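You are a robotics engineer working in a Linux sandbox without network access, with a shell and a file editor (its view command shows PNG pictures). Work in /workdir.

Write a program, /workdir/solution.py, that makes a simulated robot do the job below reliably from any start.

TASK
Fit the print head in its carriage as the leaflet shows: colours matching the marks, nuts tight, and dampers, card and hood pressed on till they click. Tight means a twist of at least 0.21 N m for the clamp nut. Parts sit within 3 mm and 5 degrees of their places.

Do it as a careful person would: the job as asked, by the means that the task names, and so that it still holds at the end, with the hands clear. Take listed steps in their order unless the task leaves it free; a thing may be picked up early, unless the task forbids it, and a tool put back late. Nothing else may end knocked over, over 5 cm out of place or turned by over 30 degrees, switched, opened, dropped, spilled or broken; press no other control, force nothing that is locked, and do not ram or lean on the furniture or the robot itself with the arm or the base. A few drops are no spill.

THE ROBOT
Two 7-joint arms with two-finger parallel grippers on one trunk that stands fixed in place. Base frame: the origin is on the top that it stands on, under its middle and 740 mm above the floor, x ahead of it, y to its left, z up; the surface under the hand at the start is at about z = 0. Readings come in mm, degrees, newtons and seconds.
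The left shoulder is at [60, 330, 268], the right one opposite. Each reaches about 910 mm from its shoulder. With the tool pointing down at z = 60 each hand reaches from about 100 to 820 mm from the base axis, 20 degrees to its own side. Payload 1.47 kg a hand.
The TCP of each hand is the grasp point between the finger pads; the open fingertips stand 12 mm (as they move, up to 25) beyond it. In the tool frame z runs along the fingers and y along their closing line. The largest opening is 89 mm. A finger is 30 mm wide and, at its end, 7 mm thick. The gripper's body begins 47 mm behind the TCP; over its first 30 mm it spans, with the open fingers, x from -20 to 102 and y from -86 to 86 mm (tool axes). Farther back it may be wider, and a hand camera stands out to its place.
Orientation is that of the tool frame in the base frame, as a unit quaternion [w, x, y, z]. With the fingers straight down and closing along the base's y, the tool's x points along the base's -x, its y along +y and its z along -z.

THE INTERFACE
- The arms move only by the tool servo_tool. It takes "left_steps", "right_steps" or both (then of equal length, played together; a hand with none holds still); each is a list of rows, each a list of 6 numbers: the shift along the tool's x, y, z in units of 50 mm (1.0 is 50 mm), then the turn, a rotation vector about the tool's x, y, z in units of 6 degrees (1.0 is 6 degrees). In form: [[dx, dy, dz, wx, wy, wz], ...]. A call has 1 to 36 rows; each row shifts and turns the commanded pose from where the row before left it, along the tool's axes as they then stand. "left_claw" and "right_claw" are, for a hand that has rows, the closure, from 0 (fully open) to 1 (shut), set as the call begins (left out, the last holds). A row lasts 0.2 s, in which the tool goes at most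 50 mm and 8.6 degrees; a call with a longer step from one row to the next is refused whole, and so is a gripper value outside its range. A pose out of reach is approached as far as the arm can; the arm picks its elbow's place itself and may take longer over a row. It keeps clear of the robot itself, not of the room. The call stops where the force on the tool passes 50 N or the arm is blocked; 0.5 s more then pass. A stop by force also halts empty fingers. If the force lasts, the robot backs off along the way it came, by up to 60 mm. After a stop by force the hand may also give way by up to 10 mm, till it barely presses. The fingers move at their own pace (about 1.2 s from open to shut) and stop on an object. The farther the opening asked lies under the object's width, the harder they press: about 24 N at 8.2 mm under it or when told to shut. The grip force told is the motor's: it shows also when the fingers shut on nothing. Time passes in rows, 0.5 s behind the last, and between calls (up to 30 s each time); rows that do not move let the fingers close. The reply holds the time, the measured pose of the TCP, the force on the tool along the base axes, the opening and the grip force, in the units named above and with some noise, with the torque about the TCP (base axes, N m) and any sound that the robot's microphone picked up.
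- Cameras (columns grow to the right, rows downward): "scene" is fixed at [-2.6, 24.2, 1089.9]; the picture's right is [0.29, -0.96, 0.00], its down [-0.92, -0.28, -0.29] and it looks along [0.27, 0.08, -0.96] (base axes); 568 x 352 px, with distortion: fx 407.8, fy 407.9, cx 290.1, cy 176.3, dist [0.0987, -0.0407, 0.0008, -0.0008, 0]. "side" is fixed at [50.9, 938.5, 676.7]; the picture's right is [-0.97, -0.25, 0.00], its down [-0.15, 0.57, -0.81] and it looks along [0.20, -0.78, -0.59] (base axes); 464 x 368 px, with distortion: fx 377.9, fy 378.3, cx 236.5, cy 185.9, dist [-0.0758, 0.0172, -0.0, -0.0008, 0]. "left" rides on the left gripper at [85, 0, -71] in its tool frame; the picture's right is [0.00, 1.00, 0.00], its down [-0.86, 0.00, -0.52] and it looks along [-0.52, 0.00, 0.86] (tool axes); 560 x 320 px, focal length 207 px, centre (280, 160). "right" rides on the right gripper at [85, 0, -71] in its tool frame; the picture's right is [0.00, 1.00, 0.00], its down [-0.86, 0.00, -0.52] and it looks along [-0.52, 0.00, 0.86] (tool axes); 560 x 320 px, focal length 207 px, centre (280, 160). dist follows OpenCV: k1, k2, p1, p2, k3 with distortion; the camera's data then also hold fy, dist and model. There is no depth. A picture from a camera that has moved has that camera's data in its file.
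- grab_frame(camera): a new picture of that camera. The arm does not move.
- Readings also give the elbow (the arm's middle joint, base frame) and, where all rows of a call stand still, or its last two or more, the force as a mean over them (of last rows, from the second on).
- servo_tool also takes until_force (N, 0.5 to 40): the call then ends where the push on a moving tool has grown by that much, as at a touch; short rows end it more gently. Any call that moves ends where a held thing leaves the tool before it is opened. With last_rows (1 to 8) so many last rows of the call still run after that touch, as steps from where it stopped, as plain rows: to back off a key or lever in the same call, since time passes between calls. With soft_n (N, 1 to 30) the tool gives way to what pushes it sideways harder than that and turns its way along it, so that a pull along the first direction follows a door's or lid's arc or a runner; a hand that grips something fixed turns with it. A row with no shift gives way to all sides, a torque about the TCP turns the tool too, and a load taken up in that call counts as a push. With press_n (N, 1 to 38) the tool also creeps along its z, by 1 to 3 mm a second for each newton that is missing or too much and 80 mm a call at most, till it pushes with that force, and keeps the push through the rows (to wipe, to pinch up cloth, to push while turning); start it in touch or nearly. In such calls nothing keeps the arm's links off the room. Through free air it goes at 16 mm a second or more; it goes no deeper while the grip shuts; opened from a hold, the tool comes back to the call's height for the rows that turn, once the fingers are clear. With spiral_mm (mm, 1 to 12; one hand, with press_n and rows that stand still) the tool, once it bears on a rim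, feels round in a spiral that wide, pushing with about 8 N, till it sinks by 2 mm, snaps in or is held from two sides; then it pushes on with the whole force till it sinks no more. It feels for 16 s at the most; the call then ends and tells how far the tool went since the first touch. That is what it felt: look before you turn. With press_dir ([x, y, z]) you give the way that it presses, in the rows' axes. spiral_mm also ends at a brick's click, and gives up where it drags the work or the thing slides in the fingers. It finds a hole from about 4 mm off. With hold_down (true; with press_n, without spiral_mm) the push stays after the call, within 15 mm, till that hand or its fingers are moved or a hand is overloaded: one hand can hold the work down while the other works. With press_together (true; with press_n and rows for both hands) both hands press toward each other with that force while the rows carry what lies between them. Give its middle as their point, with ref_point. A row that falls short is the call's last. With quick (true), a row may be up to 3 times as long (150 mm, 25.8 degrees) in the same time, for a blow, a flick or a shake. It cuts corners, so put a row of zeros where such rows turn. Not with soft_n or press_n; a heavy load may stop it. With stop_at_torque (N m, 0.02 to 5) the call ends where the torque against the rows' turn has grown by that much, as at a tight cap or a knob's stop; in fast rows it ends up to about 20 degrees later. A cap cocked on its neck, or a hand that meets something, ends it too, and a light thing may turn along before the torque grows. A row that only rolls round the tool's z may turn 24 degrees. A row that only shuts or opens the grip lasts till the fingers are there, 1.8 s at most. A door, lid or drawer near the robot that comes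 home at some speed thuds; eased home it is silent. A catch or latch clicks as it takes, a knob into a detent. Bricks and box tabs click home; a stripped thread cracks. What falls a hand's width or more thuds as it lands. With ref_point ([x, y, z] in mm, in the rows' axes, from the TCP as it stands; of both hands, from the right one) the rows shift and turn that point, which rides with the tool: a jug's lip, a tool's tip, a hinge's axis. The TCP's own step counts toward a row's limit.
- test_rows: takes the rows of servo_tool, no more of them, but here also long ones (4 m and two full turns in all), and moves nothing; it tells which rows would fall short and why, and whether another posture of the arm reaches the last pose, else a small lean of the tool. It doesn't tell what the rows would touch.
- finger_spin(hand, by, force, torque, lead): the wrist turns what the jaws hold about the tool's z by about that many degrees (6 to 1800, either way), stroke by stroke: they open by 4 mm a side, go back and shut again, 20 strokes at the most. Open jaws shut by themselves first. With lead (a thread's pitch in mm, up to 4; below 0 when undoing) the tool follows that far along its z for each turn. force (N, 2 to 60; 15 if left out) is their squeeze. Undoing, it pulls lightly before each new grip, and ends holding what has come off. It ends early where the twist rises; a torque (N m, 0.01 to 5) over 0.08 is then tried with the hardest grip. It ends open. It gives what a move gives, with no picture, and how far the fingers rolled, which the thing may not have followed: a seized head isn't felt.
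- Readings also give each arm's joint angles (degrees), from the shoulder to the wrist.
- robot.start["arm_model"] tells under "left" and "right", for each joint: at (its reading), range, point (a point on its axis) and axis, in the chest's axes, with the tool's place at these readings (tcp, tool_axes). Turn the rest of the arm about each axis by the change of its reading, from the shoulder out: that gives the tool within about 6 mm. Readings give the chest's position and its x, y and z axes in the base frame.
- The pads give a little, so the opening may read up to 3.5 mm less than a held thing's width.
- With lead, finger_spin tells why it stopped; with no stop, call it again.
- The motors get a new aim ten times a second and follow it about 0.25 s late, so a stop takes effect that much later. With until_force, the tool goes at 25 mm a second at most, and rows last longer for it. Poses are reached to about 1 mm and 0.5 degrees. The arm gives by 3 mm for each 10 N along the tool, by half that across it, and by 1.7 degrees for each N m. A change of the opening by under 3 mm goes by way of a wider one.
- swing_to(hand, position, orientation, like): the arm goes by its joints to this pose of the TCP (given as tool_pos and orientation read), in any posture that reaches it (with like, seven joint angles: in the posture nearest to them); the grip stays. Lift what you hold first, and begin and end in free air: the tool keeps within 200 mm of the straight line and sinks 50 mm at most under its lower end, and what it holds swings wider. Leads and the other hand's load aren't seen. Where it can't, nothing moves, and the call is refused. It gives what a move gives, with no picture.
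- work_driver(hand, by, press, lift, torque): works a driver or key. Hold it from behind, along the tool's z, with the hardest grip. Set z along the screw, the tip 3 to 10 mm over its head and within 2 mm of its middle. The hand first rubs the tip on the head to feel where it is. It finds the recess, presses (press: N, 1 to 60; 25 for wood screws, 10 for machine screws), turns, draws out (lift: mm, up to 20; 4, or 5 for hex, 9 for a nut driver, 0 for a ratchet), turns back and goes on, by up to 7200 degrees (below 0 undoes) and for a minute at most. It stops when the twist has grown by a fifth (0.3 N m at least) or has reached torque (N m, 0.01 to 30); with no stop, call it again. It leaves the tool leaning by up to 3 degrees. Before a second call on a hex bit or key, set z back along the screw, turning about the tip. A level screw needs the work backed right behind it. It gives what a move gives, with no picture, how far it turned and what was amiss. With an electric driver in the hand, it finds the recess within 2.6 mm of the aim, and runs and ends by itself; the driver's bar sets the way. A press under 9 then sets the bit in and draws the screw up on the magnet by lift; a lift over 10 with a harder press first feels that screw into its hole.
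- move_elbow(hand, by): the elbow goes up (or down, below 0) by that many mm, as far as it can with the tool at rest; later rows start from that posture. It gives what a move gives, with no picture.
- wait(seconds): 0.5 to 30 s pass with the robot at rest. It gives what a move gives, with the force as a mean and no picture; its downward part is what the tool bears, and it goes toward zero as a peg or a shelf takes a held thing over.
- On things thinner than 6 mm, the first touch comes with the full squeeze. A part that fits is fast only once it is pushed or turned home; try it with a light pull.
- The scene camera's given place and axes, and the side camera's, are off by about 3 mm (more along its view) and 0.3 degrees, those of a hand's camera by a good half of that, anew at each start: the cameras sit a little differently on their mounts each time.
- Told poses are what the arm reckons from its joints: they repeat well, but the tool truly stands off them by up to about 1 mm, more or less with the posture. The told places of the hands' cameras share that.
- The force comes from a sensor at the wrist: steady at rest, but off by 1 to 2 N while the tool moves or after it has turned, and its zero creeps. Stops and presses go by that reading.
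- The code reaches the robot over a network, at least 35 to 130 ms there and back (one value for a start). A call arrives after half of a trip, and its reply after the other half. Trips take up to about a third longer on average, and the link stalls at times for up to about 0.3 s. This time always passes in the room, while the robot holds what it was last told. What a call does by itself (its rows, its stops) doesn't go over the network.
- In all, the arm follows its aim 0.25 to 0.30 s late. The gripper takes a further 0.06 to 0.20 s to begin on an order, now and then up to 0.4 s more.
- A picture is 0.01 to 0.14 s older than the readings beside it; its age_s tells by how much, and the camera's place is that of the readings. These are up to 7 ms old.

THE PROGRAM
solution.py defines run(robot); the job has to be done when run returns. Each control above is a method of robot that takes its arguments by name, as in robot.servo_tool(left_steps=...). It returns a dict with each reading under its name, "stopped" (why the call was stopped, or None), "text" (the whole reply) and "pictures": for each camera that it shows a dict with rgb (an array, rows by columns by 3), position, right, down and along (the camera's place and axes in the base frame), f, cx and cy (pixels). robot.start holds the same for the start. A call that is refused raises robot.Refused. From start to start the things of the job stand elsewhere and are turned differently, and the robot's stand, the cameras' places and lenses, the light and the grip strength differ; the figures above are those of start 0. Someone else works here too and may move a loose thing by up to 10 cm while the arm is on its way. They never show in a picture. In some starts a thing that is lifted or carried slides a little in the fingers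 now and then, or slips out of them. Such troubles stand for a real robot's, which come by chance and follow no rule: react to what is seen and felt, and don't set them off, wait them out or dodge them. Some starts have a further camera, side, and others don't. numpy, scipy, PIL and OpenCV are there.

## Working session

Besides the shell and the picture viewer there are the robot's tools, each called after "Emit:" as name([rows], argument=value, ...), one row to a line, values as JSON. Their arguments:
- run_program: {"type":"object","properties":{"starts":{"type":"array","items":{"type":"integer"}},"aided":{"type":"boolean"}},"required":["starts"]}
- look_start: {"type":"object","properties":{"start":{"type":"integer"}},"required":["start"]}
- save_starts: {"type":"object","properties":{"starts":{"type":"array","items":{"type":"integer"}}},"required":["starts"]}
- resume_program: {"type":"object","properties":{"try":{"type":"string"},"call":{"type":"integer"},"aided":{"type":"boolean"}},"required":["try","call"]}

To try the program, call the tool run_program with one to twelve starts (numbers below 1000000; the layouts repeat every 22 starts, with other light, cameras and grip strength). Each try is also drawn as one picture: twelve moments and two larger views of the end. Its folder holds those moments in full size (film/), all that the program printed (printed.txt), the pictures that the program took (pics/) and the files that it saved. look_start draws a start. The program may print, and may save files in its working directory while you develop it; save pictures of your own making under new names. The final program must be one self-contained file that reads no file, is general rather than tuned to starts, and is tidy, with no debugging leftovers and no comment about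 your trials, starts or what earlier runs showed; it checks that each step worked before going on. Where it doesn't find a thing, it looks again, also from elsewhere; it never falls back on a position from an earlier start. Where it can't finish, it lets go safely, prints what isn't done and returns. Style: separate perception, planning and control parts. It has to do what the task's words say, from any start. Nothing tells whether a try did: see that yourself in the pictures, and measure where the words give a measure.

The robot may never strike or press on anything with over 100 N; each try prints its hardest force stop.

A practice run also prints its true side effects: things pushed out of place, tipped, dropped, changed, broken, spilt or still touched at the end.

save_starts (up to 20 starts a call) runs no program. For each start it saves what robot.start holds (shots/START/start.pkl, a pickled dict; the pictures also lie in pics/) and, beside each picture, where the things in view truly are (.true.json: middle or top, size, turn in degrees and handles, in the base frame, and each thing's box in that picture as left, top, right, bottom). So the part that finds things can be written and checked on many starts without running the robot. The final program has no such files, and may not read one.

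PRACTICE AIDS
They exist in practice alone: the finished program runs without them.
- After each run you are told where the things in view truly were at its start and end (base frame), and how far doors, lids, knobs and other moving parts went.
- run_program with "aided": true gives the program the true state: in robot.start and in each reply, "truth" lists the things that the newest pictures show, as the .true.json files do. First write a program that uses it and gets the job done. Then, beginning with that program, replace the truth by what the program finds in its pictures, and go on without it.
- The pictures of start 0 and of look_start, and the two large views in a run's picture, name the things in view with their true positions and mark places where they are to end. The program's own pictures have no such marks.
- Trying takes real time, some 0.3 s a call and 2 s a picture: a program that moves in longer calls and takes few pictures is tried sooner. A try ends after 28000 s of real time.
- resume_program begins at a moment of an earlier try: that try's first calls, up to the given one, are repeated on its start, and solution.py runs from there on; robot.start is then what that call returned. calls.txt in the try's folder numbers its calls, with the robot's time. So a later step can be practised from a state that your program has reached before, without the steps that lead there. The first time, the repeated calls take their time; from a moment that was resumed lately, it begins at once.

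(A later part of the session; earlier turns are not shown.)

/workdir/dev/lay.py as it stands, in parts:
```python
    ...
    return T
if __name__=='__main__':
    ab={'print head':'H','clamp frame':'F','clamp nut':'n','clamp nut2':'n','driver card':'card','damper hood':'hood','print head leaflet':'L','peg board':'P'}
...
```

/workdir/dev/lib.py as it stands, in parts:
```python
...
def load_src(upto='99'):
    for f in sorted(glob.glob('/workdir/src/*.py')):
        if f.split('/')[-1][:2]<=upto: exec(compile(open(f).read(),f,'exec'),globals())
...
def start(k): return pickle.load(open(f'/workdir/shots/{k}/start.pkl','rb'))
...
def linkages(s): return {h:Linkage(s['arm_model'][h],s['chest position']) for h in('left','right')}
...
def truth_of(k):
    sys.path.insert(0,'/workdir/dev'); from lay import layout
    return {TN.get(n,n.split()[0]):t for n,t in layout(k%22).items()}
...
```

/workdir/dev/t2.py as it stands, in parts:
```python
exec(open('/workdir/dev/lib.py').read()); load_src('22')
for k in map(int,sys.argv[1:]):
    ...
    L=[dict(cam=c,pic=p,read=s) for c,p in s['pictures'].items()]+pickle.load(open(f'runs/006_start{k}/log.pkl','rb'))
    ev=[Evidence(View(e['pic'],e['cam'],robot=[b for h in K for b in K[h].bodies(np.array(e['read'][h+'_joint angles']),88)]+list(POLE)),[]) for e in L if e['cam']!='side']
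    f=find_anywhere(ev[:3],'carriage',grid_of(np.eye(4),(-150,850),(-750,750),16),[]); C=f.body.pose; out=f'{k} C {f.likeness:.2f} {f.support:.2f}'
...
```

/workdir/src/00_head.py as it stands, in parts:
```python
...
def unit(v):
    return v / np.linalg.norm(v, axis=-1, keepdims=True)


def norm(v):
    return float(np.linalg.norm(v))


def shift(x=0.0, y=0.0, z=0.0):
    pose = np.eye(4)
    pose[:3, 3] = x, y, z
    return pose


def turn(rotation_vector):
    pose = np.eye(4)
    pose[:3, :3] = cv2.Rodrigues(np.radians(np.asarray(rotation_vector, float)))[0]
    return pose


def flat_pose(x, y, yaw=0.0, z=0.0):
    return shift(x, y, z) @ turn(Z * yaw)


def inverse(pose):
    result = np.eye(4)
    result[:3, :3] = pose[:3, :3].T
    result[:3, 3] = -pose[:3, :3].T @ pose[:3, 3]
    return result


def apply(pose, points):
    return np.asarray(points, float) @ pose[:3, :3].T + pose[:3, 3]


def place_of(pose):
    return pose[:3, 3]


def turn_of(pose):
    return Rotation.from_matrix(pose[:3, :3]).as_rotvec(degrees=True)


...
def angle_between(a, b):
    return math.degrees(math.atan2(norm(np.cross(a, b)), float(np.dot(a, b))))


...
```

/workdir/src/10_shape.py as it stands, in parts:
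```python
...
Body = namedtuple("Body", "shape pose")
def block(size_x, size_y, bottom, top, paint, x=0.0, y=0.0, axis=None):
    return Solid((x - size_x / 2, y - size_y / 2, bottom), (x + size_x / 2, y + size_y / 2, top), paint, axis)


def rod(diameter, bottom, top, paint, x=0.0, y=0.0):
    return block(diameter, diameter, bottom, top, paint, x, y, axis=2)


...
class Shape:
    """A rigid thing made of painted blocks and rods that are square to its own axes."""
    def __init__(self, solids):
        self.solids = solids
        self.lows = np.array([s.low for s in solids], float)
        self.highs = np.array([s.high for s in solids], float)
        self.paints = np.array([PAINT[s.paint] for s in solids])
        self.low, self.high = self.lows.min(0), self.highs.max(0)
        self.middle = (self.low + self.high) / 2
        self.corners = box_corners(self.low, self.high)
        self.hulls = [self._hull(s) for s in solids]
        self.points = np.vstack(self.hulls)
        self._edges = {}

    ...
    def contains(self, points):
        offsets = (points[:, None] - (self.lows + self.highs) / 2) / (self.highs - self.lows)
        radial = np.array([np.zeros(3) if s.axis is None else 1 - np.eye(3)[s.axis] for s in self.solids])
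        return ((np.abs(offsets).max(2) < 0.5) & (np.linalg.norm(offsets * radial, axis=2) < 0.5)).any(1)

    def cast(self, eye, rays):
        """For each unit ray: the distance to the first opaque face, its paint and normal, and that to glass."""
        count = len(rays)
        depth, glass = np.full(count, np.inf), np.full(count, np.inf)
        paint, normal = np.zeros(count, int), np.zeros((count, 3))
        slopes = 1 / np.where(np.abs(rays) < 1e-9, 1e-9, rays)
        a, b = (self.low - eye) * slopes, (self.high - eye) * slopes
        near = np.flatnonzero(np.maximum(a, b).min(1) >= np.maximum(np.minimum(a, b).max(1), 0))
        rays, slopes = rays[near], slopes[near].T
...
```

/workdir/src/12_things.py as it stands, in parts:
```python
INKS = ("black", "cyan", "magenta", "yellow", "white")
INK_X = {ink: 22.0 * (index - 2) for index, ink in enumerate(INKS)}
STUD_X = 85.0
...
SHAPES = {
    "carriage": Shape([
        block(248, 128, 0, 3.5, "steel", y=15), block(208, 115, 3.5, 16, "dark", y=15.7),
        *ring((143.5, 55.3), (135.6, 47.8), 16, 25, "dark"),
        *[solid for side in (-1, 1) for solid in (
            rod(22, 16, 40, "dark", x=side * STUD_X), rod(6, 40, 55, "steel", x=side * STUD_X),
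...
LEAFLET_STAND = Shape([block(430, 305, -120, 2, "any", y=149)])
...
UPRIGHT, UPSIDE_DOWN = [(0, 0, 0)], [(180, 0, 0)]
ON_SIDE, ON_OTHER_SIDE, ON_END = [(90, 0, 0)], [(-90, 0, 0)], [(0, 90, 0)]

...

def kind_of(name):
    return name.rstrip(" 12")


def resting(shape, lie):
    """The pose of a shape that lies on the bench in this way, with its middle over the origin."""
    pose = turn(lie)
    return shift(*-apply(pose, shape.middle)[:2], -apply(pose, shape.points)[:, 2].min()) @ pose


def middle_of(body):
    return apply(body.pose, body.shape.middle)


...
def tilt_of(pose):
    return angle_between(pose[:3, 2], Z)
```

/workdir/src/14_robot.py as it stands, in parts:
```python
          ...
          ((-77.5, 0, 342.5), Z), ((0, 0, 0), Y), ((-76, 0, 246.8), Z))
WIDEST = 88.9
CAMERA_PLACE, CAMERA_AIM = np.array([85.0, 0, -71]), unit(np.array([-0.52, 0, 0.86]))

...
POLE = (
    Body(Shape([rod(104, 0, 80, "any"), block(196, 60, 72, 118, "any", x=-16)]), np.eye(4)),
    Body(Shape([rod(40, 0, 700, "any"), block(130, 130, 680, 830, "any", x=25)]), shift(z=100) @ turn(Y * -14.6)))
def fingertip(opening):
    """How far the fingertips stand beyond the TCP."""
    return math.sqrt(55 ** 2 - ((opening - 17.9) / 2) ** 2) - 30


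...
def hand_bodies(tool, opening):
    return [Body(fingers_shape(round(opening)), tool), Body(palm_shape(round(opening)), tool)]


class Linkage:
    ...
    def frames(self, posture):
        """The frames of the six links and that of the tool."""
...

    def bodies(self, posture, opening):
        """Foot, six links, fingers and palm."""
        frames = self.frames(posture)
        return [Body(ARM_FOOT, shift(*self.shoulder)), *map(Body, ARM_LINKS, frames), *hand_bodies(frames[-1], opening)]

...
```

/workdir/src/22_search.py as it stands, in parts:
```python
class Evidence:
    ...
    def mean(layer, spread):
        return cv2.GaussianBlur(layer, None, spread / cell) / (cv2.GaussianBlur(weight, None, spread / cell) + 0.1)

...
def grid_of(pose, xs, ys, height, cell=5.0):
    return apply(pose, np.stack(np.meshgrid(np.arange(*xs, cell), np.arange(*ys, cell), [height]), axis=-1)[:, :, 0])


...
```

```bash
cd /workdir && python3 - <<'E'
p='/workdir/src/10_shape.py'; s=open(p).read()
s=s.replace('''        self.paints = np.array''','''        self.centres, self.halves = (self.lows + self.highs) / 2, (self.highs - self.lows) / 2
        self.radial = np.array([np.zeros(3) if s.axis is None else 1 - np.eye(3)[s.axis] for s in solids])
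        self.paints = np.array''')
a=s.index('        offsets = (points[:, None] - (self.lows'); b=s.index('    def cast')
s=s[:a]+'''        offsets = (points[:, None] - self.centres) / self.halves
        return ((np.abs(offsets).max(2) < 1) & (np.linalg.norm(offsets * self.radial, axis=2) < 1)).any(1)

'''+s[b:]
open(p,'w').write(s)
p='/workdir/src/12_things.py'; s=open(p).read()
s=s.replace('''

def kind_of(name):''','''
# Where each part goes in the carriage, in the leaflet's order, and how far above that it first meets something.
Seat = namedtuple("Seat", "pose entry")
SEATS = {
    "head": Seat(shift(z=16), 9), "frame": Seat(shift(z=40), 15),
    "nut 1": Seat(shift(-STUD_X, 0, 48), 7), "nut 2": Seat(shift(STUD_X, 0, 48), 7),
    **{ink: Seat(shift(INK_X[ink], 0, 40), 9) for ink in INKS},
    "card": Seat(shift(0, 58, 16), 7), "hood": Seat(shift(z=48), 5),
}


def kind_of(name):''')
s=s.replace('''def resting(shape''','''def likenesses_of(name):
    """The turns that leave a part as it is."""
    return [turn(Z * yaw) for yaw in range(0, 360, {"head": 360, "nut": 30}.get(kind_of(name), 180))]


def resting(shape''').replace('likenesses_of','symmetries_of')
open(p,'w').write(s)
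E
cat > src/30_space.py <<'E'


# ======================================================================================
# Planning
# ======================================================================================

DOWN = turn(Y * 180)
FAR = 40.0
# Gaps to keep on the way: to the bench, to the things on it, to all that is large, to the wall, to the arm itself.
TRAVEL_GAPS = np.array([20.0, 14, 25, 10, 15])
WORK_GAPS = np.array([-np.inf, -np.inf, 6, 0, 8])


class Boxes:
    """Bodies as a heap of blocks and rods, for telling gaps."""

    def __init__(self, bodies):
        self.centres = np.vstack([apply(pose, shape.centres) for shape, pose in bodies])
        self.axes = np.array([pose[:3, :3] for shape, pose in bodies for _ in shape.solids])
        self.halves = np.vstack([shape.halves for shape, _ in bodies])
        self.radial = np.vstack([shape.radial for shape, _ in bodies])
        self.extents = self._reach(np.s_[:], np.eye(3)[None])
        self.lowest = (self.centres - self.extents)[:, 2].min()

    def _reach(self, index, directions):
        parts, radial = np.abs(directions @ self.axes[index]) * self.halves[index, None], self.radial[index, None]
        return (parts * (1 - radial)).sum(2) + np.sqrt((parts * parts * radial).sum(2))

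    def gap(self, other, most=FAR):
        """The gap between the two heaps is at least this; below zero they may overlap."""
        apart = (np.abs(self.centres[:, None] - other.centres) - self.extents[:, None] - other.extents).max(2)
        mine, theirs = np.nonzero(apart < most)
        if not len(mine):
            return most
        between = (self.centres[mine] - other.centres[theirs])[:, None]
        a, b = self.axes[mine].transpose(0, 2, 1), other.axes[theirs].transpose(0, 2, 1)
        faces = np.concatenate([a, b], axis=1)
        spokes = between - faces * (faces * between).sum(2, keepdims=True)
        edges = np.cross(a[:, :, None], b[:, None]).reshape(-1, 9, 3)
        directions = unit(np.concatenate([faces, spokes, edges], axis=1) + 1e-9)
        gaps = np.abs((directions * between).sum(2)) - self._reach(mine, directions) - other._reach(theirs, directions)
        return min(most, np.maximum(gaps.max(1), apart[mine, theirs]).min())


def effort(posture, other):
    """About the seconds that a swing between two postures takes, beyond its start."""
    return np.abs(np.subtract(posture, other)).max(-1) / 50


class Space:
    """The room that one arm has to move in."""

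    def __init__(self, linkage, things, large, wall):
        self.linkage, self.blinds = linkage, [*things, *large]
        self.things, self.large, self.wall = Boxes(things), Boxes(large), Boxes([wall])

    def gaps(self, posture, opening, load=None):
        """The gaps as in TRAVEL_GAPS. The load's pose is in the tool frame."""
        bodies = self.linkage.bodies(posture, opening)
        if load:
            bodies.append(Body(load.shape, bodies[-1].pose @ load.pose))
        arm = Boxes(bodies[2:])
        return np.array([arm.lowest, arm.gap(self.things), arm.gap(self.large), arm.gap(self.wall),
                         Boxes(bodies[6:]).gap(Boxes(bodies[:4]))])

    def hand_gap(self, tool, opening):
        """The fingers' gap to the things; the rest of the hand has to keep farther off."""
        fingers, palm = (Boxes([body]) for body in hand_bodies(tool, opening))
        return min(fingers.gap(self.things, 12), palm.gap(self.things, 16) - 4, palm.lowest - 5,
                   fingers.gap(self.large, 16) - 4, palm.gap(self.large, 20) - 8)

    def posture_for(self, tool, opening, near=None, needed=WORK_GAPS, load=None):
        """A free posture for this tool pose, like `near` if that is given, and its cost."""
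        postures, costs = self.linkage.postures(tool)
        unlike = np.zeros(len(costs)) if near is None else 10 * effort(postures, near)
        for index in np.argsort(costs + unlike)[:9:3]:
            if (self.gaps(postures[index], opening, load) >= needed).all():
                return postures[index], costs[index]
        return None, np.inf

    def in_sight(self, eye, point, radius):
        rays = unit(point + radius * 0.5 * np.array([X, -X, Y, -Y]) - eye)
        return all(shape.cast(apply(inverse(pose), eye), rays @ pose[:3, :3])[0].min() > norm(point - eye) - 2 * radius
                   for shape, pose in self.blinds)

    def _passable(self, start, end, opening, load, needed):
        count = max(4, int(np.abs(end - start) @ [10, 10, 8, 9, 4, 5, 2] / 22))
        order = sorted(range(1, count), key=lambda k: -(k & -k))
        return all((self.gaps(start + (end - start) * k / count, opening, load) >= needed).all() for k in order)

    def _detours(self, start, end, opening, load):
        """Postures to pass through: each end raised, and the arm drawn up at the ends and between them."""
        headings = [self.linkage.heading(posture) for posture in (start, end)]
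        postures = []
        for posture, heading in zip((start, end), headings):
            postures += [self.posture_for(shift(z=rise) @ self.linkage.tool(posture), opening, posture, load=load)[0]
                         for rise in (35, 80, 170)]
            postures += [self.linkage.drawn_up(each, fold, posture[6]) for each in (heading, np.mean(headings))
                         for fold in FOLDS]
            postures.append(np.r_[self.linkage.drawn_up(heading, FOLDS[0], 0)[:4], posture[4:]])
        return [p for p in postures if p is not None and (self.gaps(p, opening, load) >= TRAVEL_GAPS).all()]

    def route(self, start, end, opening, load=None):
        """Postures from start to end with free swings between them, or None."""
        needed = [np.minimum(TRAVEL_GAPS, self.gaps(posture, opening, load) - 3) for posture in (start, end)]
        if self._passable(start, end, opening, load, np.minimum(*needed)):
            return [end]
        nodes = [start, end, *self._detours(start, end, opening, load)]
        needed += [TRAVEL_GAPS - 3] * (len(nodes) - 2)
        tolls = [1 + place_of(self.linkage.tool(node))[2] / (60 if load else 400) for node in nodes]
        queue, reached = [(0, 0, [0])], set()
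        while queue:
            _, spent, way = heapq.heappop(queue)
            here = way[-1]
            if here in reached or len(way) > 1 and not self._passable(
                    nodes[way[-2]], nodes[here], opening, load, np.minimum(needed[way[-2]], needed[here])):
                continue
            if here == 1:
                return [nodes[index] for index in way[1:]]
            reached.add(here)
            for there in set(range(len(nodes))) - reached:
                cost = spent + effort(nodes[here], nodes[there]) + (tolls[there] if there > 1 else 0)
                heapq.heappush(queue, (cost + effort(nodes[there], end), cost, way + [there]))
        return None
E
cat > src/32_plan.py <<'E'


Grasp = namedtuple("Grasp", "pose width cost")
Visit = namedtuple("Visit", "tool opening above posture cost")
Plan = namedtuple("Plan", "cost name arm grasp pick put target")

# The faces by which each kind of part may be held: the axis to close along, and the box between the faces.
HOLDS = {
    "head": [(1, (-66, -22, 0), (66, 22, 24))], "frame": [(1, (-66, -28, 0), (66, 28, 7.5))],
    "nut": [(1, (-6, -14, 4), (6, 14, 20))], "hood": [(1, (-60, -24.5, 0), (60, 24.5, 38))],
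    "card": [(1, (-25, -6, 26), (25, 6, 46)), (0, (-25, -6, 0), (25, 6, 46))],
    **{ink: [(axis, (-7, -15, 0), (7, 15, 36)) for axis in (1, 0)] for ink in INKS},
}


@functools.lru_cache(maxsize=None)
def grasps_of(kind):
    """Tool poses in the part's frame, from all round, with a cost for how poorly they hold."""
    grasps = []
    for (axis, low, high), side, pitch in itertools.product(HOLDS[kind], (-1, 1), range(0, 360, 15)):
        size, closing = np.subtract(high, low), side * np.eye(3)[axis]
        frame = shift(*np.add(low, high) / 2)
        frame[:3, :3] = np.column_stack([np.cross(closing, -Z), closing, -Z]) @ turn(Y * pitch)[:3, :3]
        ticks = [[0] if k == axis else (np.arange(24) / 24 - 23 / 48) * size[k] for k in range(3)]
        across, _, along = (np.array(list(itertools.product(*ticks))) @ frame[:3, :3]).T
        half = np.abs(frame[:3, :3].T) @ size / 2
        for depth, aside in itertools.product(np.arange(min(2 * half[2] - 1.2, 28), 5, -3), (0, 5, -5, 14, -14, 32, -32)):
            under_pad = (np.abs(across - aside) < 15) & (along < depth - half[2])
            area = under_pad.mean() * size.prod() / size[axis]
            if area > 90 and abs(aside) < (1 if kind == "nut" and pitch == 0 else half[0]):
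                pose = frame @ shift(aside, 0, depth - half[2] - fingertip(size[axis]))
                grasps.append(Grasp(pose, size[axis], 600 / area + abs(aside) / 12))
    return grasps


def lean_of(tool):
    return math.degrees(math.acos(min(1.0, max(-1.0, -tool[2, 2]))))


def clears_bench(tool, width):
    tip = tool[2, 3] + tool[2, 2] * fingertip(width)
    return lean_of(tool) < 63 and tip - 15 * abs(tool[2, 0]) - (width / 2 + 11) * abs(tool[2, 1]) > 1


class Planner:
    """Chooses arms, grasps and postures from what is known of the scene."""

    def __init__(self, scene, arms):
        self.scene, self.arms = scene, arms
        self.failures = []

    def other(self, arm):
        return next(each for each in self.arms if each is not arm)

    def space(self, arm, without=None, other_posture=None):
        other = self.other(arm)
        standing = other.linkage.bodies(other.posture if other_posture is None else other_posture, other.opening)
        return Space(arm.linkage, [POLE[0], *self.scene.bodies(without, "leaflet")],
                     [*POLE, *standing, *filter(None, [self.scene.things.get("leaflet")])], self.scene.wall)

    def parking(self, arm, places):
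        """A posture that keeps this arm out of the other's way to these places."""
        foot, lanes = self.other(arm).linkage.shoulder[:2], []
        for place in [*places, np.mean(places, axis=0)]:
            way = place[:2] - foot
            lane = Shape([block(norm(way) + 130, 260, 0, 750, "any", x=norm(way) / 2 + 65)])
            lanes.append(Boxes([Body(lane, flat_pose(*foot, math.degrees(math.atan2(way[1], way[0]))))]))
        space = self.space(arm)
        postures = [arm.linkage.drawn_up(heading, fold, arm.posture[6]) for heading in range(-160, 161, 20) for fold in FOLDS[1:]]

        def worth(posture):
            body = Boxes(arm.linkage.bodies(posture, arm.opening)[2:])
            cramped = np.maximum(TRAVEL_GAPS - space.gaps(posture, arm.opening), 0).sum()
            return np.mean([body.gap(lane, 160) for lane in lanes]) - 12 * effort(posture, arm.posture) - 50 * cramped

        return max(postures, key=worth)

    def work_space(self, arm, places, without=None):
        """The room that this arm will have once the other has made way."""
        return self.space(arm, without, self.parking(self.other(arm), places))

    def looks(self, arm, point, distance, count, radius=25):
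        """Postures from which the arm's camera sees a point from different sides."""
        space, options, chosen = self.space(arm), [], []
        leans = [(0, 0, 0), (0, 20, 0), (0, -25, 0), (25, 0, 0), (-25, 0, 0)]
        for yaw, lean, stretch in itertools.product(range(0, 360, 30), leans, (1, 1.3, 1.7)):
            tool = shift(*point) @ turn(Z * yaw) @ DOWN @ turn(lean) @ shift(*-CAMERA_PLACE - CAMERA_AIM * distance * stretch)
            postures, costs = arm.linkage.postures(tool)
            if len(costs) and costs[0] < 3:
                options.append((costs[0] + norm(lean) / 7 + 9 * stretch + self._doubt(arm, tool), postures[0], tool))
        posture = arm.posture
        while options and len(chosen) < count:
            options.sort(key=lambda option: -option[0] - effort(option[1], posture))
            _, candidate, tool = options.pop()
            eye = apply(tool, CAMERA_PLACE)
            if (space.gaps(candidate, WIDEST) >= TRAVEL_GAPS + 4).all() and space.in_sight(eye, point, radius):
                chosen.append(candidate)
                posture = candidate
                options = [o for o in options if angle_between(apply(o[2], CAMERA_PLACE) - point, eye - point) > 38]
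        return chosen

    def _doubt(self, arm, tool):
        """A cost for tool poses like those that have failed."""
        return sum(6.0 for failed_arm, pose in self.failures if failed_arm is arm
                   and norm(place_of(pose) - place_of(tool)) < 25 and norm(turn_of(inverse(pose) @ tool)) < 12)

    def _visit(self, arm, space, tool, width, way_out, spares):
        """How the hand gets to this tool pose and opens there by one of the spares, or None."""
        gaps = [min(space.hand_gap(tool, width + spare), spare / 2) for spare in spares]
        gap, opening = max(gaps), width + spares[int(np.argmax(gaps))]
        above = shift(*way_out) @ tool
        if gap < -1.5 or min(space.hand_gap(shift(*way_out / 2) @ tool, opening), space.hand_gap(above, opening) - 8) < -1.5:
            return None
        posture, cost = space.posture_for(tool, opening)
        over = None if posture is None else space.posture_for(above, opening, posture)[0]
        if over is None or effort(over, posture) > 0.8:
            return None
        return Visit(tool, opening, above, over, cost + max(5 - gap, 0) ** 2 / 4 + self._doubt(arm, tool))

    def _picks(self, name, arm, space, most=14):
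        """The best ways for this arm to take a part, a few for each direction of the tool."""
        pose, options = self.scene.things[name].pose, []
        for symmetry in symmetries_of(name)[:6] if kind_of(name) == "nut" else [np.eye(4)]:
            for grasp in grasps_of(kind_of(name)):
                tool = pose @ symmetry @ grasp.pose
                if clears_bench(tool, grasp.width):
                    options.append((grasp.cost + lean_of(tool) / 15, grasp._replace(pose=symmetry @ grasp.pose), tool))
        options.sort(key=lambda option: option[0])
        return options

    def _best_plan(self, name, arms, targets, upright, bound=np.inf):
        """The cheapest way to take a part to one of these poses; `upright` asks for the tool straight down there."""
        best = None
        for arm, space, toll, picks in arms:
            for cost, grasp, pick in picks:
                cost += toll
                if cost >= bound:
                    break
                for target in targets:
                    tool = target @ grasp.pose
                    if not clears_bench(tool, grasp.width) or upright and lean_of(tool) > 2:
                        continue
                    if pick() is None or cost + pick().cost + lean_of(tool) / 15 >= bound:
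                        break
                    put = self._visit(arm, space, tool, grasp.width, Z * 56, (12, 7))
                    if put is None:
                        continue
                    total = cost + pick().cost + put.cost + lean_of(tool) / 15 + 0.3 * effort(pick().posture, put.posture)
                    if upright and kind_of(name) == "nut":
                        total += max(abs(put.posture[6]) - 80, 0) / 15
                    if total < bound:
                        best, bound = Plan(total, name, arm, grasp, pick(), put, target), total
        return best

    def _takers(self, name, pose, spaces, busy):
        """For each arm its room, a toll, and the grasps of the part at this pose, each with its visit on demand."""
        options = []
        for symmetry in symmetries_of(name)[:6] if kind_of(name) == "nut" else [np.eye(4)]:
            for grasp in grasps_of(kind_of(name)):
                tool = pose @ symmetry @ grasp.pose
                if clears_bench(tool, grasp.width):
                    options.append((grasp.cost + lean_of(tool) / 15, grasp._replace(pose=symmetry @ grasp.pose), tool))
        options.sort(key=lambda option: option[0])
        return [(arm, space, 0 if arm is busy else 2.5, [
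            (cost, grasp, functools.cache(functools.partial(self._visit, arm, space, tool, grasp.width, -60 * tool[:3, 2], (16, 8))))
            for cost, grasp, tool in options]) for arm, space in spaces if norm(place_of(pose) - arm.linkage.shoulder) < 950]

    def _spaces(self, name, busy):
        places = [middle_of(self.scene.things[each]) for each in (name, "carriage")]
        return [(arm, self.work_space(arm, places, name)) for arm in sorted(self.arms, key=lambda arm: arm is not busy)]

    def _fitting(self, name, pose, spaces, busy, bound):
        targets = [self.scene.seat(name) @ symmetry for symmetry in symmetries_of(name)]
        return self._best_plan(name, self._takers(name, pose, spaces, busy), targets, True, bound)

    def fitting(self, name, busy, bound=np.inf):
        """A plan that takes a part straight to its seat, or None."""
        return self._fitting(name, self.scene.things[name].pose, self._spaces(name, busy), busy, bound)

    def _clearings(self, name, arm):
        """Free places on the bench in easy reach of this arm, the best first."""
        body, others = self.scene.things[name], Boxes([*self.scene.bodies(name), *POLE])
        radius = norm(body.shape.high - body.shape.low) / 2
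        disc, options = Shape([rod(2 * radius, 0, 120, "any")]), []
        for place in self.scene.bench_grid(0, radius + 90, 30).reshape(-1, 3):
            reaches = [norm((place - each.linkage.shoulder)[:2]) for each in (arm, self.other(arm))]
            if 260 < reaches[0] < 620 and reaches[1] > 220:
                gap = Boxes([Body(disc, shift(*place))]).gap(others, 70)
                if gap > 8:
                    options.append((norm(place - middle_of(body)) / 200 + abs(reaches[0] - 430) / 150 - gap / 20, place))
        places = []
        for _, place in sorted(options, key=lambda option: option[0]):
            if all(norm(place - chosen) > 80 for chosen in places):
                places.append(place)
        return places[:3]

    def shifting(self, name, busy):
        """A plan that sets a part down in the open, upright or nearer to it than it lies, or None."""
        shape, pose = self.scene.things[name]
        spaces = self._spaces(name, busy)
        takers = self._takers(name, pose, spaces, busy)
        for lie in UPRIGHT + (ON_SIDE + ON_END if tilt_of(pose) > 60 and max(shape.high - shape.low) < 60 else []):
            plans = []
            for taker in takers:
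                for rank, place in enumerate(self._clearings(name, taker[0])):
                    for yaw in range(0, 360, 30):
                        target = flat_pose(*place[:2], yaw) @ resting(shape, lie)
                        plan = self._best_plan(name, [taker], [target], False, min([p.cost for p in plans] + [40]) + 1.5)
                        plans += [plan._replace(cost=plan.cost + rank / 2)] if plan else []
            for plan in sorted(plans, key=lambda plan: plan.cost)[:8]:
                if any(lie) or self._fitting(name, plan.target, spaces, plan.arm, 25):
                    return plan
        return None
E
python3 - <<'E'
p='/workdir/src/32_plan.py'; s=open(p).read()
a=s.index('    def _picks('); b=s.index('    def _best_plan'); s=s[:a]+s[b:]; open(p,'w').write(s)
p='/workdir/src/14_robot.py'; s=open(p).read()
s=s.replace('''WIDEST = 88.9
''','''# Shoulder and elbow angles that hold the hand high, from well out to close in.
FOLDS = ((-10, 108), (-35, 132), (-52, 143))
WIDEST = 88.9
''')
s=s.replace('''    def bodies(self, posture, opening):''','''    def heading(self, posture):
        x, y, _ = place_of(self.frames(posture)[4]) - self.shoulder
        return min(max(math.degrees(math.atan2(y, x)), -170), 170)

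    def drawn_up(self, heading, fold, roll):
        return np.array([self.signs[0] * heading, fold[0], 0, fold[1], 0, 180 - sum(fold), roll], float)

    def bodies(self, posture, opening):''')
open(p,'w').write(s)
E
cat > src/26_scene.py <<'E'


class Scene:
    """What is known of the things on the bench."""

    def __init__(self):
        self.things, self.fitted, self.bench = {}, set(), None

    def bodies(self, *without):
        return [body for name, body in self.things.items() if name not in without]

    @property
    def carriage(self):
        return self.things["carriage"].pose

    def seat(self, name):
        return self.carriage @ SEATS[name].pose

    @property
    def wall(self):
        """Everything behind the leaflet counts as wall."""
        if "leaflet" not in self.things:
            return Body(WALL, shift(z=-2000))
        foot = apply(inverse(self.carriage), place_of(self.things["leaflet"].pose))
        return Body(WALL, self.carriage @ shift(y=foot[1] + 205))

    def bench_grid(self, height, margin, cell=5.0):
        xs, ys = (np.add(limits, (margin, -margin)) for limits in self.bench)
        return grid_of(self.carriage, xs, ys, height, cell)
E
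sed -i 's|^LEAFLET_STAND = .*|&\nWALL = Shape([block(4000, 400, 0, 1500, "any", y=200)])|' src/12_things.py
cat > dev/t3.py <<'E'
exec(open('/workdir/dev/lib.py').read()); load_src('39')
class A: pass
def mock(k):
    s=start(k); T=truth_of(k); sc=Scene(); K=linkages(s); arms=[]
    for h in K: a=A(); a.name=h; a.linkage=K[h]; a.posture=np.array(s[h+'_joint angles']); a.opening=88; arms.append(a)
    ly=T['leaflet']['yaw']
    C=flat_pose(368,-170,-45) if ly>-60 else (flat_pose(290,170,-90) if k in(12,18) else flat_pose(340,220,-90)) if ly>-110 else flat_pose(326,128 if k==11 else 198,-135)
    sc.things['carriage']=Body(SHAPES['carriage'],C); sc.bench=((-630,630),(-380,420))
    for n,t in T.items():
        if n=='leaflet': sc.things[n]=Body(LEAFLET_STAND,flat_pose(*t['centre'][:2],t['yaw'])@shift(y=-91)@turn(X*62)); continue
        sh=SHAPES[kind_of(n)]; lie=(0,0,0); yaw=t['yaw']
        if t['tilt']>45: lie=(0,90,0) if t['foot_top_z'][1]<27 else (90,0,0)
        elif n in INKS and t['size'][0]>t['size'][1]: yaw+=90
        sc.things[n]=Body(sh,flat_pose(*t['centre'][:2],yaw)@resting(sh,lie))
    return sc,arms
if __name__=='__main__':
  for k in map(int,sys.argv[1:]):
    sc,arms=mock(k); P=Planner(sc,arms); busy=min(arms,key=lambda a:norm(a.linkage.shoulder-place_of(sc.carriage))); out=str(k); t0=time.time()
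    def go(a,q,load=None):
        global out
        r=P.space(a,load and n).route(a.posture,q,a.opening,load); a.posture=q
        out+='X' if r is None else '' if len(r)==1 else str(len(r))
    def way(a,n): go(P.other(a),P.parking(P.other(a),[middle_of(sc.things[e]) for e in (n,'carriage')]))
    for n in SEATS:
        for i in range(3):
            t=time.time(); p=P.fitting(n,busy,18); d=p is not None
            p=p or P.shifting(n,busy); t=time.time()-t
            if p is None: out+=f' {n}:FAIL'; break
            busy=a=p.arm; out+=f" {n[:2]}{'' if d else '>'}{a.name[0].upper()}{p.cost:.0f}"+(f'/{lean_of(p.pick.tool):.0f}/{lean_of(p.put.tool):.0f}' if not d else '')+('f' if abs(p.pick.posture[4])>80 else '')+(f'({t:.0f}s)' if t>3 else '')+':'
            way(a,n); a.opening=88; ls=P.looks(a,middle_of(sc.things[n]),200,2); out+='l'*(2-len(ls))
            for q in ls: go(a,q)
            a.opening=p.pick.opening; go(a,p.pick.posture); a.opening=p.grasp.width; out+='.'; go(a,p.put.posture,Body(sc.things[n].shape,inverse(p.grasp.pose)))
            sc.things[n]=Body(sc.things[n].shape,p.target)
            if d: break
    print(out.replace(':. ',' '),round(time.time()-t0),flush=True)
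E
export OMP_NUM_THREADS=1 OPENBLAS_NUM_THREADS=1; python3 dev/t3.py $(seq 0 10) > /tmp/a 2>&1 & python3 dev/t3.py $(seq 11 21) >/tmp/b 2>&1; wait; cat /tmp/a /tmp/b
```

```text
0 heL7f frL4 nuL6 nuL4 blL3 cyL3:.2 maL3 ye>R6/15/15(9s) yeR2:X.2 whR3 caR2 hoL4:2. 18
1 heL5:X. frL4 nuR7 nuR6 blR2 cyR3:.2 ma>R11/30/60:.2 maR3 yeR3 whR3 caR2 hoR1:.2 12
2 heL5:2X. frR6:X. nuR5 nuR5 blR2:.2 cyR3 ma>R14/30/60:.2 maR3 yeR3 wh>R9/30/60(4s) whR3 caR2 hoR1:. 16
3 heL4:.2 frR10:2. nuL7:2. nuL5 blL2 cyL3 maL4 yeL3:.2 whL3 caL1 hoL1:. 8
4 heL8f frL4:.2 nuL5 nuL4 blL2:.2 cyL8f maL3 yeL3 whL3 caL2 hoL1:. 8
5 he>R13/45/45:2.2 heR3 frR3 nuR6 nuR4 blR3 cyR3 maR3 yeR3 whR3 caR4:.2 hoL4:2.2 14
6 heL6:.2 frL4 nuL4 nuR6:22. blR3 cyR4 maL5:223. yeL8f:2.2 whL4 caL2 hoL2:.2 14
7 heL7f frL4 nuL10f nuR6:X. blR2 cyL5 maL4 ye>L2/0/0 ye>L2/0/0 ye>L2/0/0 whL2 caL3:.2 hoL1:. 13
8 heL3:.2 frL4 nuR6:22X. nuR6:2X. blR2 cy>R7/30/30(10s):2. cyR3:2. ma>R2/0/0:22. ma>R2/0/0:2. ma>R2/0/0 yeL5:232. wh>R6/0/0(12s):X.X whR3:X.X caR2 hoL4:2. 39
9 heR6:X. frL8:2. nuL5 nuL5 blL3 cyL3:.2 maL3 yeL3 whL3 caL2:2. hoL1:. 8
10 heL8f frL4 nuL5 nuR6:X. blR2 cyR3 maR5 yeR3 whR5 caR2 hoL4:2. 9
11 heL3:.2 frR6:222. nuR4 nuR4 blR3 cyR3 maR3:22. yeR3 wh>R7/30/30(7s):22. whR2:2. caR5:XX.X hoL4:23. 18
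12 heL8f:2. frL5 nuL6 nuL4 blL3 cyR7:22.2 maL6:2. yeL4 whL4 caL2 hoL2:. 11
13 heL7f frL4 nuL4 nuL11f blL2 cy>L15/60/30f:2.2 cyL3 maR6:22. ye>R3/0/0(4s):.X ye>R13/30/60:X. yeR3:.X whR4:22. caL9:23.2 hoL1:. 20
14 heL3 frL5 nuL4 nu>R10/15/15(7s):2. nuR4 blR2 cyR3 maL9:X22. ye>L4/0/0(4s):22.2 yeL3 whR5:2X.2 caR2:.2 hoL4:2. 23
15 heL3:.2 frL4 nuL4 nu>L10/30/30(7s) nuL5 blL2 cyL3 maL4:.2 yeR5:22.2 whL17:X. caL2:2. hoL2:22.2 19
16 heL4 frL4 nuL5 nuR6 blR2:.2 cyR3 maR3 yeR4:.2 whR2 caR2 hoL4:22.2 8
17 heL3:.2 frL4 nuL4 nuL5 blR7:22. cyR3:2.2 maR3 yeR3:.2 whR2:.2 caL9f:23X.X hoL1:.2 11
18 heL5 frL4 nuL9 nuL4 blL3:22. cyR7:.2 maR3 yeR3:3. whR3 caL4:3. hoL2:. 9
19 heL4 frL4 nu>L10/30/30(9s):.X nuL4:X.X nuL10f:2. blL2 cyL3 maL3 yeL3 whR5:22. caR3 hoL4:22.2 20
20 heR7f:22.2 frR3 nuR5 nuR4 blR2 cyR4:.2 maR3 yeR4 whR3 caR3:.2 hoR2:.2 10
21 heR4:.2 frR3:2. nuR4:2. nuR4 blL4 cyR6 maR3 yeR3 whR3 caR2:.2 hoL4:2.2 10
```

```bash
cd /workdir && sed -i 's|r=P.space(a,load and n).route(a.posture,q,a.opening,load); a.posture=q|S=P.space(a,load and n); r=S.route(a.posture,q,a.opening,load)\n        if r is None: print("   X",k,n,a.name,a.posture.round(),S.gaps(a.posture,a.opening,load).round(),q.round(),S.gaps(q,a.opening,load).round(),P.other(a).posture[:2].round(),np.min([S.gaps(a.posture+(q-a.posture)*f,a.opening,load) for f in np.linspace(0,1,30)],0).round())\n        a.posture=q|' dev/t3.py; export OMP_NUM_THREADS=1 OPENBLAS_NUM_THREADS=1; python3 dev/t3.py 0 1 7 9 11 > /tmp/a 2>&1 & python3 dev/t3.py 13 14 17 19 >/tmp/b 2>&1; wait; cat /tmp/a /tmp/b | grep '  X' | tr -s ' ' | sed 's/\.//g'
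```

```text
 X 0 yellow right [68 34 5 89 2 81 12] [76 40 40 40 40] [ 78 7 -2 132 0 42 136] [78 40 28 40 40] [120 -52] [70 40 17 40 40]
 X 1 head left [ 81 12 2 121 -1 47 -96] [104 40 30 40 40] [ 83 16 -2 116 1 48 20] [104 40 40 40 40] [-60 -52] [104 40 9 40 40]
 X 7 nut 2 right [ 70 21 3 111 -1 49 -136] [98 40 31 40 40] [ 72 25 -1 103 1 51 40] [98 40 35 40 40] [-40 -35] [98 40 7 40 40]
 X 9 head right [ 69 27 2 100 21 61 -120] [100 40 40 40 40] [ 69 46 3 69 14 84 -52] [74 40 34 40 40] [120 -52] [74 40 10 40 40]
 X 11 card right [ 62 10 -1 121 0 49 16] [125 40 40 40 40] [122 -41 1 170 1 51 -88] [111 40 40 40 40] [160 -35] [111 8 -36 40 40]
 X 11 card right [145 -12 -9 150 -21 63 60] [79 40 40 40 40] [118 -37 2 172 2 45 92] [79 20 20 40 40] [160 -35] [79 20 -2 40 40]
 X 11 card right [118 -37 2 172 2 45 92] [60 22 22 40 40] [ 51 17 3 115 -1 48 100] [72 27 40 40 40] [160 -35] [ 60 -27 -40 40 40]
 X 13 yellow right [ 60 7 0 135 -0 38 16] [60 38 40 40 40] [128 10 -0 132 0 39 8] [56 40 35 40 40] [120 -52] [ 56 12 -57 40 40]
 X 13 yellow right [ 114 6 16 132 -2 43 -108] [84 40 40 40 40] [143 41 -23 85 16 87 -4] [55 40 40 40 40] [120 -52] [47 40 0 40 40]
 X 13 yellow right [128 8 0 131 -0 42 -52] [60 40 32 40 40] [ 61 24 3 100 -2 56 20] [96 19 40 40 40] [120 -52] [ 60 19 -64 40 40]
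 X 14 magenta right [66 32 -4 88 3 60 16] [113 35 40 40 40] [160 -35 0 132 0 83 16] [219 40 40 14 40] [120 -52] [113 35 -64 14 40]
 X 14 white right [160 -35 0 132 0 83 16] [219 40 40 14 40] [77 31 -1 93 0 56 76] [108 40 32 40 40] [120 -52] [108 40 -86 14 40]
 X 17 card left [102 -53 1 175 1 58 -48] [98 40 40 40 40] [ 42 -21 45 153 -158 -44 -36] [87 40 21 40 19] [ 20 -35] [ 82 -17 -50 40 19]
 X 17 card left [ 42 -21 45 153 -158 -44 -36] [60 40 21 40 19] [ 36 -13 -6 150 -2 44 76] [72 34 40 40 40] [ 20 -35] [ 57 -34 -34 40 19]
 X 19 nut 1 left [ 74 -22 1 164 -3 67 -4] [52 40 40 40 40] [131 23 6 110 -9 76 -8] [56 40 8 40 40] [ 20 -35] [ 52 -35 -69 40 40]
 X 19 nut 1 left [144 28 -7 102 -2 75 -12] [75 40 29 40 40] [117 -5 22 133 2 51 -72] [149 40 40 40 40] [ 20 -35] [75 40 16 40 40]
 X 19 nut 1 left [107 2 26 141 -1 38 -16] [60 40 11 40 40] [ 8 -18 4 152 2 46 56] [104 40 40 40 40] [ 20 -35] [ 60 -20 -49 40 40]
```

```bash
cd /workdir && python3 - <<'E'
p='/workdir/src/30_space.py'; s=open(p).read()
s=s.replace('[20.0, 14, 25, 10, 15]','[20.0, 14, 16, 10, 15]')
s=s.replace('''            if (self.gaps(postures[index], opening, load) >= needed).all():
                return postures[index], costs[index]
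''','''            gaps = self.gaps(postures[index], opening, load)
            if (gaps >= WORK_GAPS).all():
                return postures[index], costs[index] + (FAR - gaps[2:].min()) / 10
''').replace('near=None, needed=WORK_GAPS, load','near=None, load')
a=s.index('    def _detours'); b=s.index('        tolls = ')
s=s[:a]+'''    def _detours(self, start, end, opening, load, strays):
        """Postures to pass through: each end raised, the arm drawn up, and so many strays between all these."""
        headings = [self.linkage.heading(posture) for posture in (start, end)]
        postures, random = [], np.random.default_rng(strays)
        for posture, heading in zip((start, end), headings):
            postures += [self.posture_for(shift(z=rise) @ self.linkage.tool(posture), opening, posture, load)[0]
                         for rise in (35, 80, 170)]
            postures += [self.linkage.drawn_up(each, fold, posture[6]) for each in (heading, np.mean(headings))
                         for fold in FOLDS]
            postures.append(np.r_[self.linkage.drawn_up(heading, FOLDS[0], 0)[:4], posture[4:]])
        for _ in range(strays):
            between = start + (end - start) * np.clip(random.uniform(-0.5, 1.5), 0, 1)
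            drawn_up = self.linkage.drawn_up(random.uniform(min(headings) - 20, max(headings) + 20),
                                             random.choice(FOLDS), random.uniform(-170, 170))
            stray = between + (drawn_up - between) * min(random.uniform(0, 1.4), 1) + random.normal(0, 6, 7)
            postures.append(np.clip(stray, self.linkage.limits[0] + 5, self.linkage.limits[1] - 5))
        return [p for p in postures if p is not None and (self.gaps(p, opening, load) >= TRAVEL_GAPS).all()]

    def route(self, start, end, opening, load=None):
        """Postures from start to end with free swings between them, or None."""
        needed = [np.minimum(TRAVEL_GAPS, self.gaps(posture, opening, load)) - 3 for posture in (start, end)]
        if self._passable(start, end, opening, load, np.minimum(*needed)):
            return [end]
        for strays in (0, 50, 140):
            detours = self._detours(start, end, opening, load, strays)
            way = self._shortest([start, end, *detours], needed + [TRAVEL_GAPS - 3] * len(detours), opening, load)
            if way:
                return way
        return None

    def _shortest(self, nodes, needed, opening, load):
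        """The quickest free way from the first of these postures to the second; a load is kept low."""
'''+s[b:]
open(p,'w').write(s)
p='/workdir/src/14_robot.py'; s=open(p).read()
s=s.replace('(-52, 143))','(-52, 143), (-68, 152))'); open(p,'w').write(s)
p='/workdir/src/32_plan.py'; s=open(p).read()
s=s.replace('FOLDS[1:]]','FOLDS[1:3]]')
a=s.index('def lean_of'); b=s.index('class Planner')
s=s[:a]+'''def lean_of(tools):
    return np.degrees(np.arccos(np.clip(-tools[..., 2, 2], -1, 1)))


def clear_of_bench(tools, widths):
    x, y, z, height = tools[:, 2].T
    return (lean_of(tools) < 63) & (height + z * fingertip(widths) - 15 * np.abs(x) - (widths / 2 + 11) * np.abs(y) > 1)


'''+s[b:]
a=s.index('    def _best_plan'); b=s.index('    def _spaces')
s=s[:a]+'''    def _takers(self, name, pose, spaces, busy):
        """For each arm in reach: the grasps of a part at this pose, the best first, and their visits on demand."""
        turns = symmetries_of(name)[:6] if kind_of(name) == "nut" else [np.eye(4)]
        grasps = [grasp._replace(pose=each @ grasp.pose) for each in turns for grasp in grasps_of(kind_of(name))]
        poses, widths, costs = (np.array(column) for column in zip(*grasps))
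        costs = np.where(clear_of_bench(pose @ poses, widths), costs + lean_of(pose @ poses) / 15, np.inf)
        order = np.argsort(costs)[:np.isfinite(costs).sum()]

        @functools.cache
        def pick(arm, space, index):
            tool = pose @ poses[order[index]]
            return self._visit(arm, space, tool, widths[order[index]], -60 * tool[:3, 2], (16, 8))

        return [Taker(arm, space, Grasp(poses[order], widths[order], costs[order] + (0 if arm is busy else 1.5)),
                      functools.partial(pick, arm, space))
                for arm, space in spaces if norm(place_of(pose) - arm.linkage.shoulder) < 950]

    def _best_plan(self, name, takers, targets, seating, bound):
        """The cheapest way to take a part to one of these poses; for seating, the tool points straight down there."""
        best = None
        for (arm, space, grasps, visit), target in itertools.product(takers, targets):
            tools = target @ grasps.pose
            costs = grasps.cost + lean_of(tools) / 15
            costs[~clear_of_bench(tools, grasps.width) | seating & (lean_of(tools) > 2)] = np.inf
            for index in np.argsort(costs):
                if costs[index] >= bound:
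                    break
                pick, grasp = visit(index), Grasp(*(column[index] for column in grasps))
                if pick and costs[index] + pick.cost < bound:
                    put = self._visit(arm, space, tools[index], grasp.width, Z * 56, (12, 7))
                    cost = put and costs[index] + pick.cost + put.cost + 0.3 * effort(pick.posture, put.posture)
                    if put and seating and kind_of(name) == "nut":
                        cost += max(abs(put.posture[6]) - 80, 0) / 15
                    if put and cost < bound:
                        best, bound = Plan(cost, name, arm, grasp, pick, put, target), cost
        return best

'''+s[b:]
a=s.index('    def shifting')
s=s[:a]+'''    def _settings(self, name, takers, lies):
        """Plans that set a part down in the open in one of these ways, the best first."""
        plans = []
        for taker in takers:
            for (rank, place), lie, yaw in itertools.product(enumerate(self._clearings(name, taker.arm)), lies, range(0, 360, 45)):
                target = flat_pose(*place[:2], yaw) @ resting(SHAPES[kind_of(name)], lie)
                if not any(lie) or angle_between(target[:3, 2], (taker.arm.linkage.shoulder - place) * (1, 1, 0)) < 35:
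                    plan = self._best_plan(name, [taker], [target], False, min([p.cost for p in plans] + [40]) + 1.5)
                    plans += [plan._replace(cost=plan.cost + rank / 2)] if plan else []
        return sorted(plans, key=lambda plan: plan.cost)

    def shifting(self, name, busy):
        """A plan that sets a part down upright where it can be fitted from, or None.

        One that cannot be stood up in one go is laid down with its top toward the arm, from where it can.
        """
        pose = self.scene.things[name].pose
        spaces = self._spaces(name, busy)
        takers = self._takers(name, pose, spaces, busy)
        for plan in self._settings(name, takers, UPRIGHT)[:8]:
            if self._fitting(name, plan.target, spaces, plan.arm, 30):
                return plan
        return next(iter(self._settings(name, takers, ON_SIDE + ON_OTHER_SIDE + ON_END + ON_OTHER_END)), None) if tilt_of(pose) > 30 else None
'''
s=s.replace('Plan = namedtuple','Taker = namedtuple("Taker", "arm space grasps visit")\nPlan = namedtuple')
s=s.replace('''        gaps = [min(space.hand_gap(tool, width + spare), spare / 2) for spare in spares]
''','''        gaps = [min(space.hand_gap(tool, width + spare), spare / 2) for spare in spares]
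''')
open(p,'w').write(s)
p='/workdir/src/12_things.py'; s=open(p).read()
s=s.replace('ON_SIDE, ON_OTHER_SIDE, ON_END = [(90, 0, 0)], [(-90, 0, 0)], [(0, 90, 0)]','ON_SIDE, ON_OTHER_SIDE, ON_END, ON_OTHER_END = [(90, 0, 0)], [(-90, 0, 0)], [(0, 90, 0)], [(0, -90, 0)]'); open(p,'w').write(s)
p='/workdir/src/14_robot.py'; s=open(p).read()
s=s.replace('return math.sqrt(55','return np.sqrt(55'); open(p,'w').write(s)
p='/workdir/dev/t3.py'; s=open(p).read()
s=s.replace("print(out.replace(':. ',' '),","import re; print(re.sub(r' \\w\\w[LR][1-7]:[2.]*(?= |$)','',out),"); open(p,'w').write(s)
E
export OMP_NUM_THREADS=1 OPENBLAS_NUM_THREADS=1; python3 dev/t3.py $(seq 0 10) > /tmp/a 2>&1 & python3 dev/t3.py $(seq 11 21) >/tmp/b 2>&1; wait; cat /tmp/a /tmp/b
```

```text
Traceback (most recent call last):
  File "/workdir/dev/t3.py", line 32, in <module>
    way(a,n); a.opening=88; ls=P.looks(a,middle_of(sc.things[n]),200,2); out+='l'*(2-len(ls))
    ~~~^^^^^
  File "/workdir/dev/t3.py", line 25, in way
    def way(a,n): go(P.other(a),P.parking(P.other(a),[middle_of(sc.things[e]) for e in (n,'carriage')]))
                  ~~^^^^^^^^^^^^^^^^^^^^^^^^^^^^^^^^^^^^^^^^^^^^^^^^^^^^^^^^^^^^^^^^^^^^^^^^^^^^^^^^^^^^
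  File "/workdir/dev/t3.py", line 21, in go
    S=P.space(a,load and n); r=S.route(a.posture,q,a.opening,load)
                               ~~~~~~~^^^^^^^^^^^^^^^^^^^^^^^^^^^^
  File "/workdir/src/30_space.py", line 117, in route
    way = self._shortest([start, end, *detours], needed + [TRAVEL_GAPS - 3] * len(detours), opening, load)
  File "/workdir/src/30_space.py", line 137, in _shortest
    heapq.heappush(queue, (cost + effort(nodes[there], end), cost, way + [there]))
                                                       ^^^
NameError: name 'end' is not defined
Traceback (most recent call last):
  File "/workdir/dev/t3.py", line 34, in <module>
    a.opening=p.pick.opening; go(a,p.pick.posture); a.opening=p.grasp.width; out+='.'; go(a,p.put.posture,Body(sc.things[n].shape,inverse(p.grasp.pose)))
                                                                                       ~~^^^^^^^^^^^^^^^^^^^^^^^^^^^^^^^^^^^^^^^^^^^^^^^^^^^^^^^^^^^^^^^^
  File "/workdir/dev/t3.py", line 21, in go
    S=P.space(a,load and n); r=S.route(a.posture,q,a.opening,load)
                               ~~~~~~~^^^^^^^^^^^^^^^^^^^^^^^^^^^^
  File "/workdir/src/30_space.py", line 117, in route
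    way = self._shortest([start, end, *detours], needed + [TRAVEL_GAPS - 3] * len(detours), opening, load)
  File "/workdir/src/30_space.py", line 137, in _shortest
    heapq.heappush(queue, (cost + effort(nodes[there], end), cost, way + [there]))
                                                       ^^^
NameError: name 'end' is not defined
```

```bash
cd /workdir && sed -i 's/effort(nodes\[there\], end)/effort(nodes[there], nodes[1])/' src/30_space.py; export OMP_NUM_THREADS=1 OPENBLAS_NUM_THREADS=1; python3 dev/t3.py $(seq 0 10) > /tmp/a 2>&1 & python3 dev/t3.py $(seq 11 21) >/tmp/b 2>&1; wait; cat /tmp/a /tmp/b
```

```text
0 heL7f:. ye>R5/15/15(4s):22. 13
1 ma>R11/30/60:.2 13
2 ma>R14/30/60:.2 wh>R9/30/60:. 15
3 frR12:. 9
4 heL8f:. cyL8f:. 8
5 he>R15/45/45:2.2 14
6 nuR8:. yeL8f:2.2 14
7 heL7f:. nuL10f:. ye>L3/0/0:. ye>R13/30/60:2. 13
8 nuR8:2. cy>R10/30/30(10s):2. cyL8:2. ma>L2/0/0:.2 ma>L14/60/30:2.2 wh>R7/15/15(13s):. 39
9 heR8:. 9
10 heL10f:. 9
11 wh>R10/30/30(7s):2. caR6:422.2 22
12 heR8:2. 11
13 heL8f:. nuL13f:. cy>L18/60/30f:2.2 maR8:. ye>L5/0/0:2. ye>L15/45/45:2.2 caL8:2.2 16
   X 14 white right [160. -35.   0. 132.   0.  83.  16.] [219.  40.  40.  14.  40.] [77. 31. -1. 93.  0. 56. 76.] [108.  40.  40.  40.  40.] [120. -52.] [108.  40. -86.  14.  40.]
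14 nu>R11/15/15(6s):22. maL11:322. ye>L7/0/0(7s):22. whR6:X. 30
15 nu>L11/30/30(5s):. wh>L6/15/15(12s):3. 31
16 9
   X 17 card left [  42.  -21.   45.  153. -158.  -44.  -36.] [60. 40. 21. 40. 19.] [  36.  -13.   -6.  150.   -2.   44. -104.] [72. 34. 40. 40. 40.] [ 20. -35.] [ 57. -37. -37.  40.  19.]
17 blR9:22. caL11f:23.X 16
18 nuL9:. 10
19 nu>L11/30/30(8s):.3 nuL6:.3 nuL10f:. 21
20 heR10f:22.2 12
21 11
```

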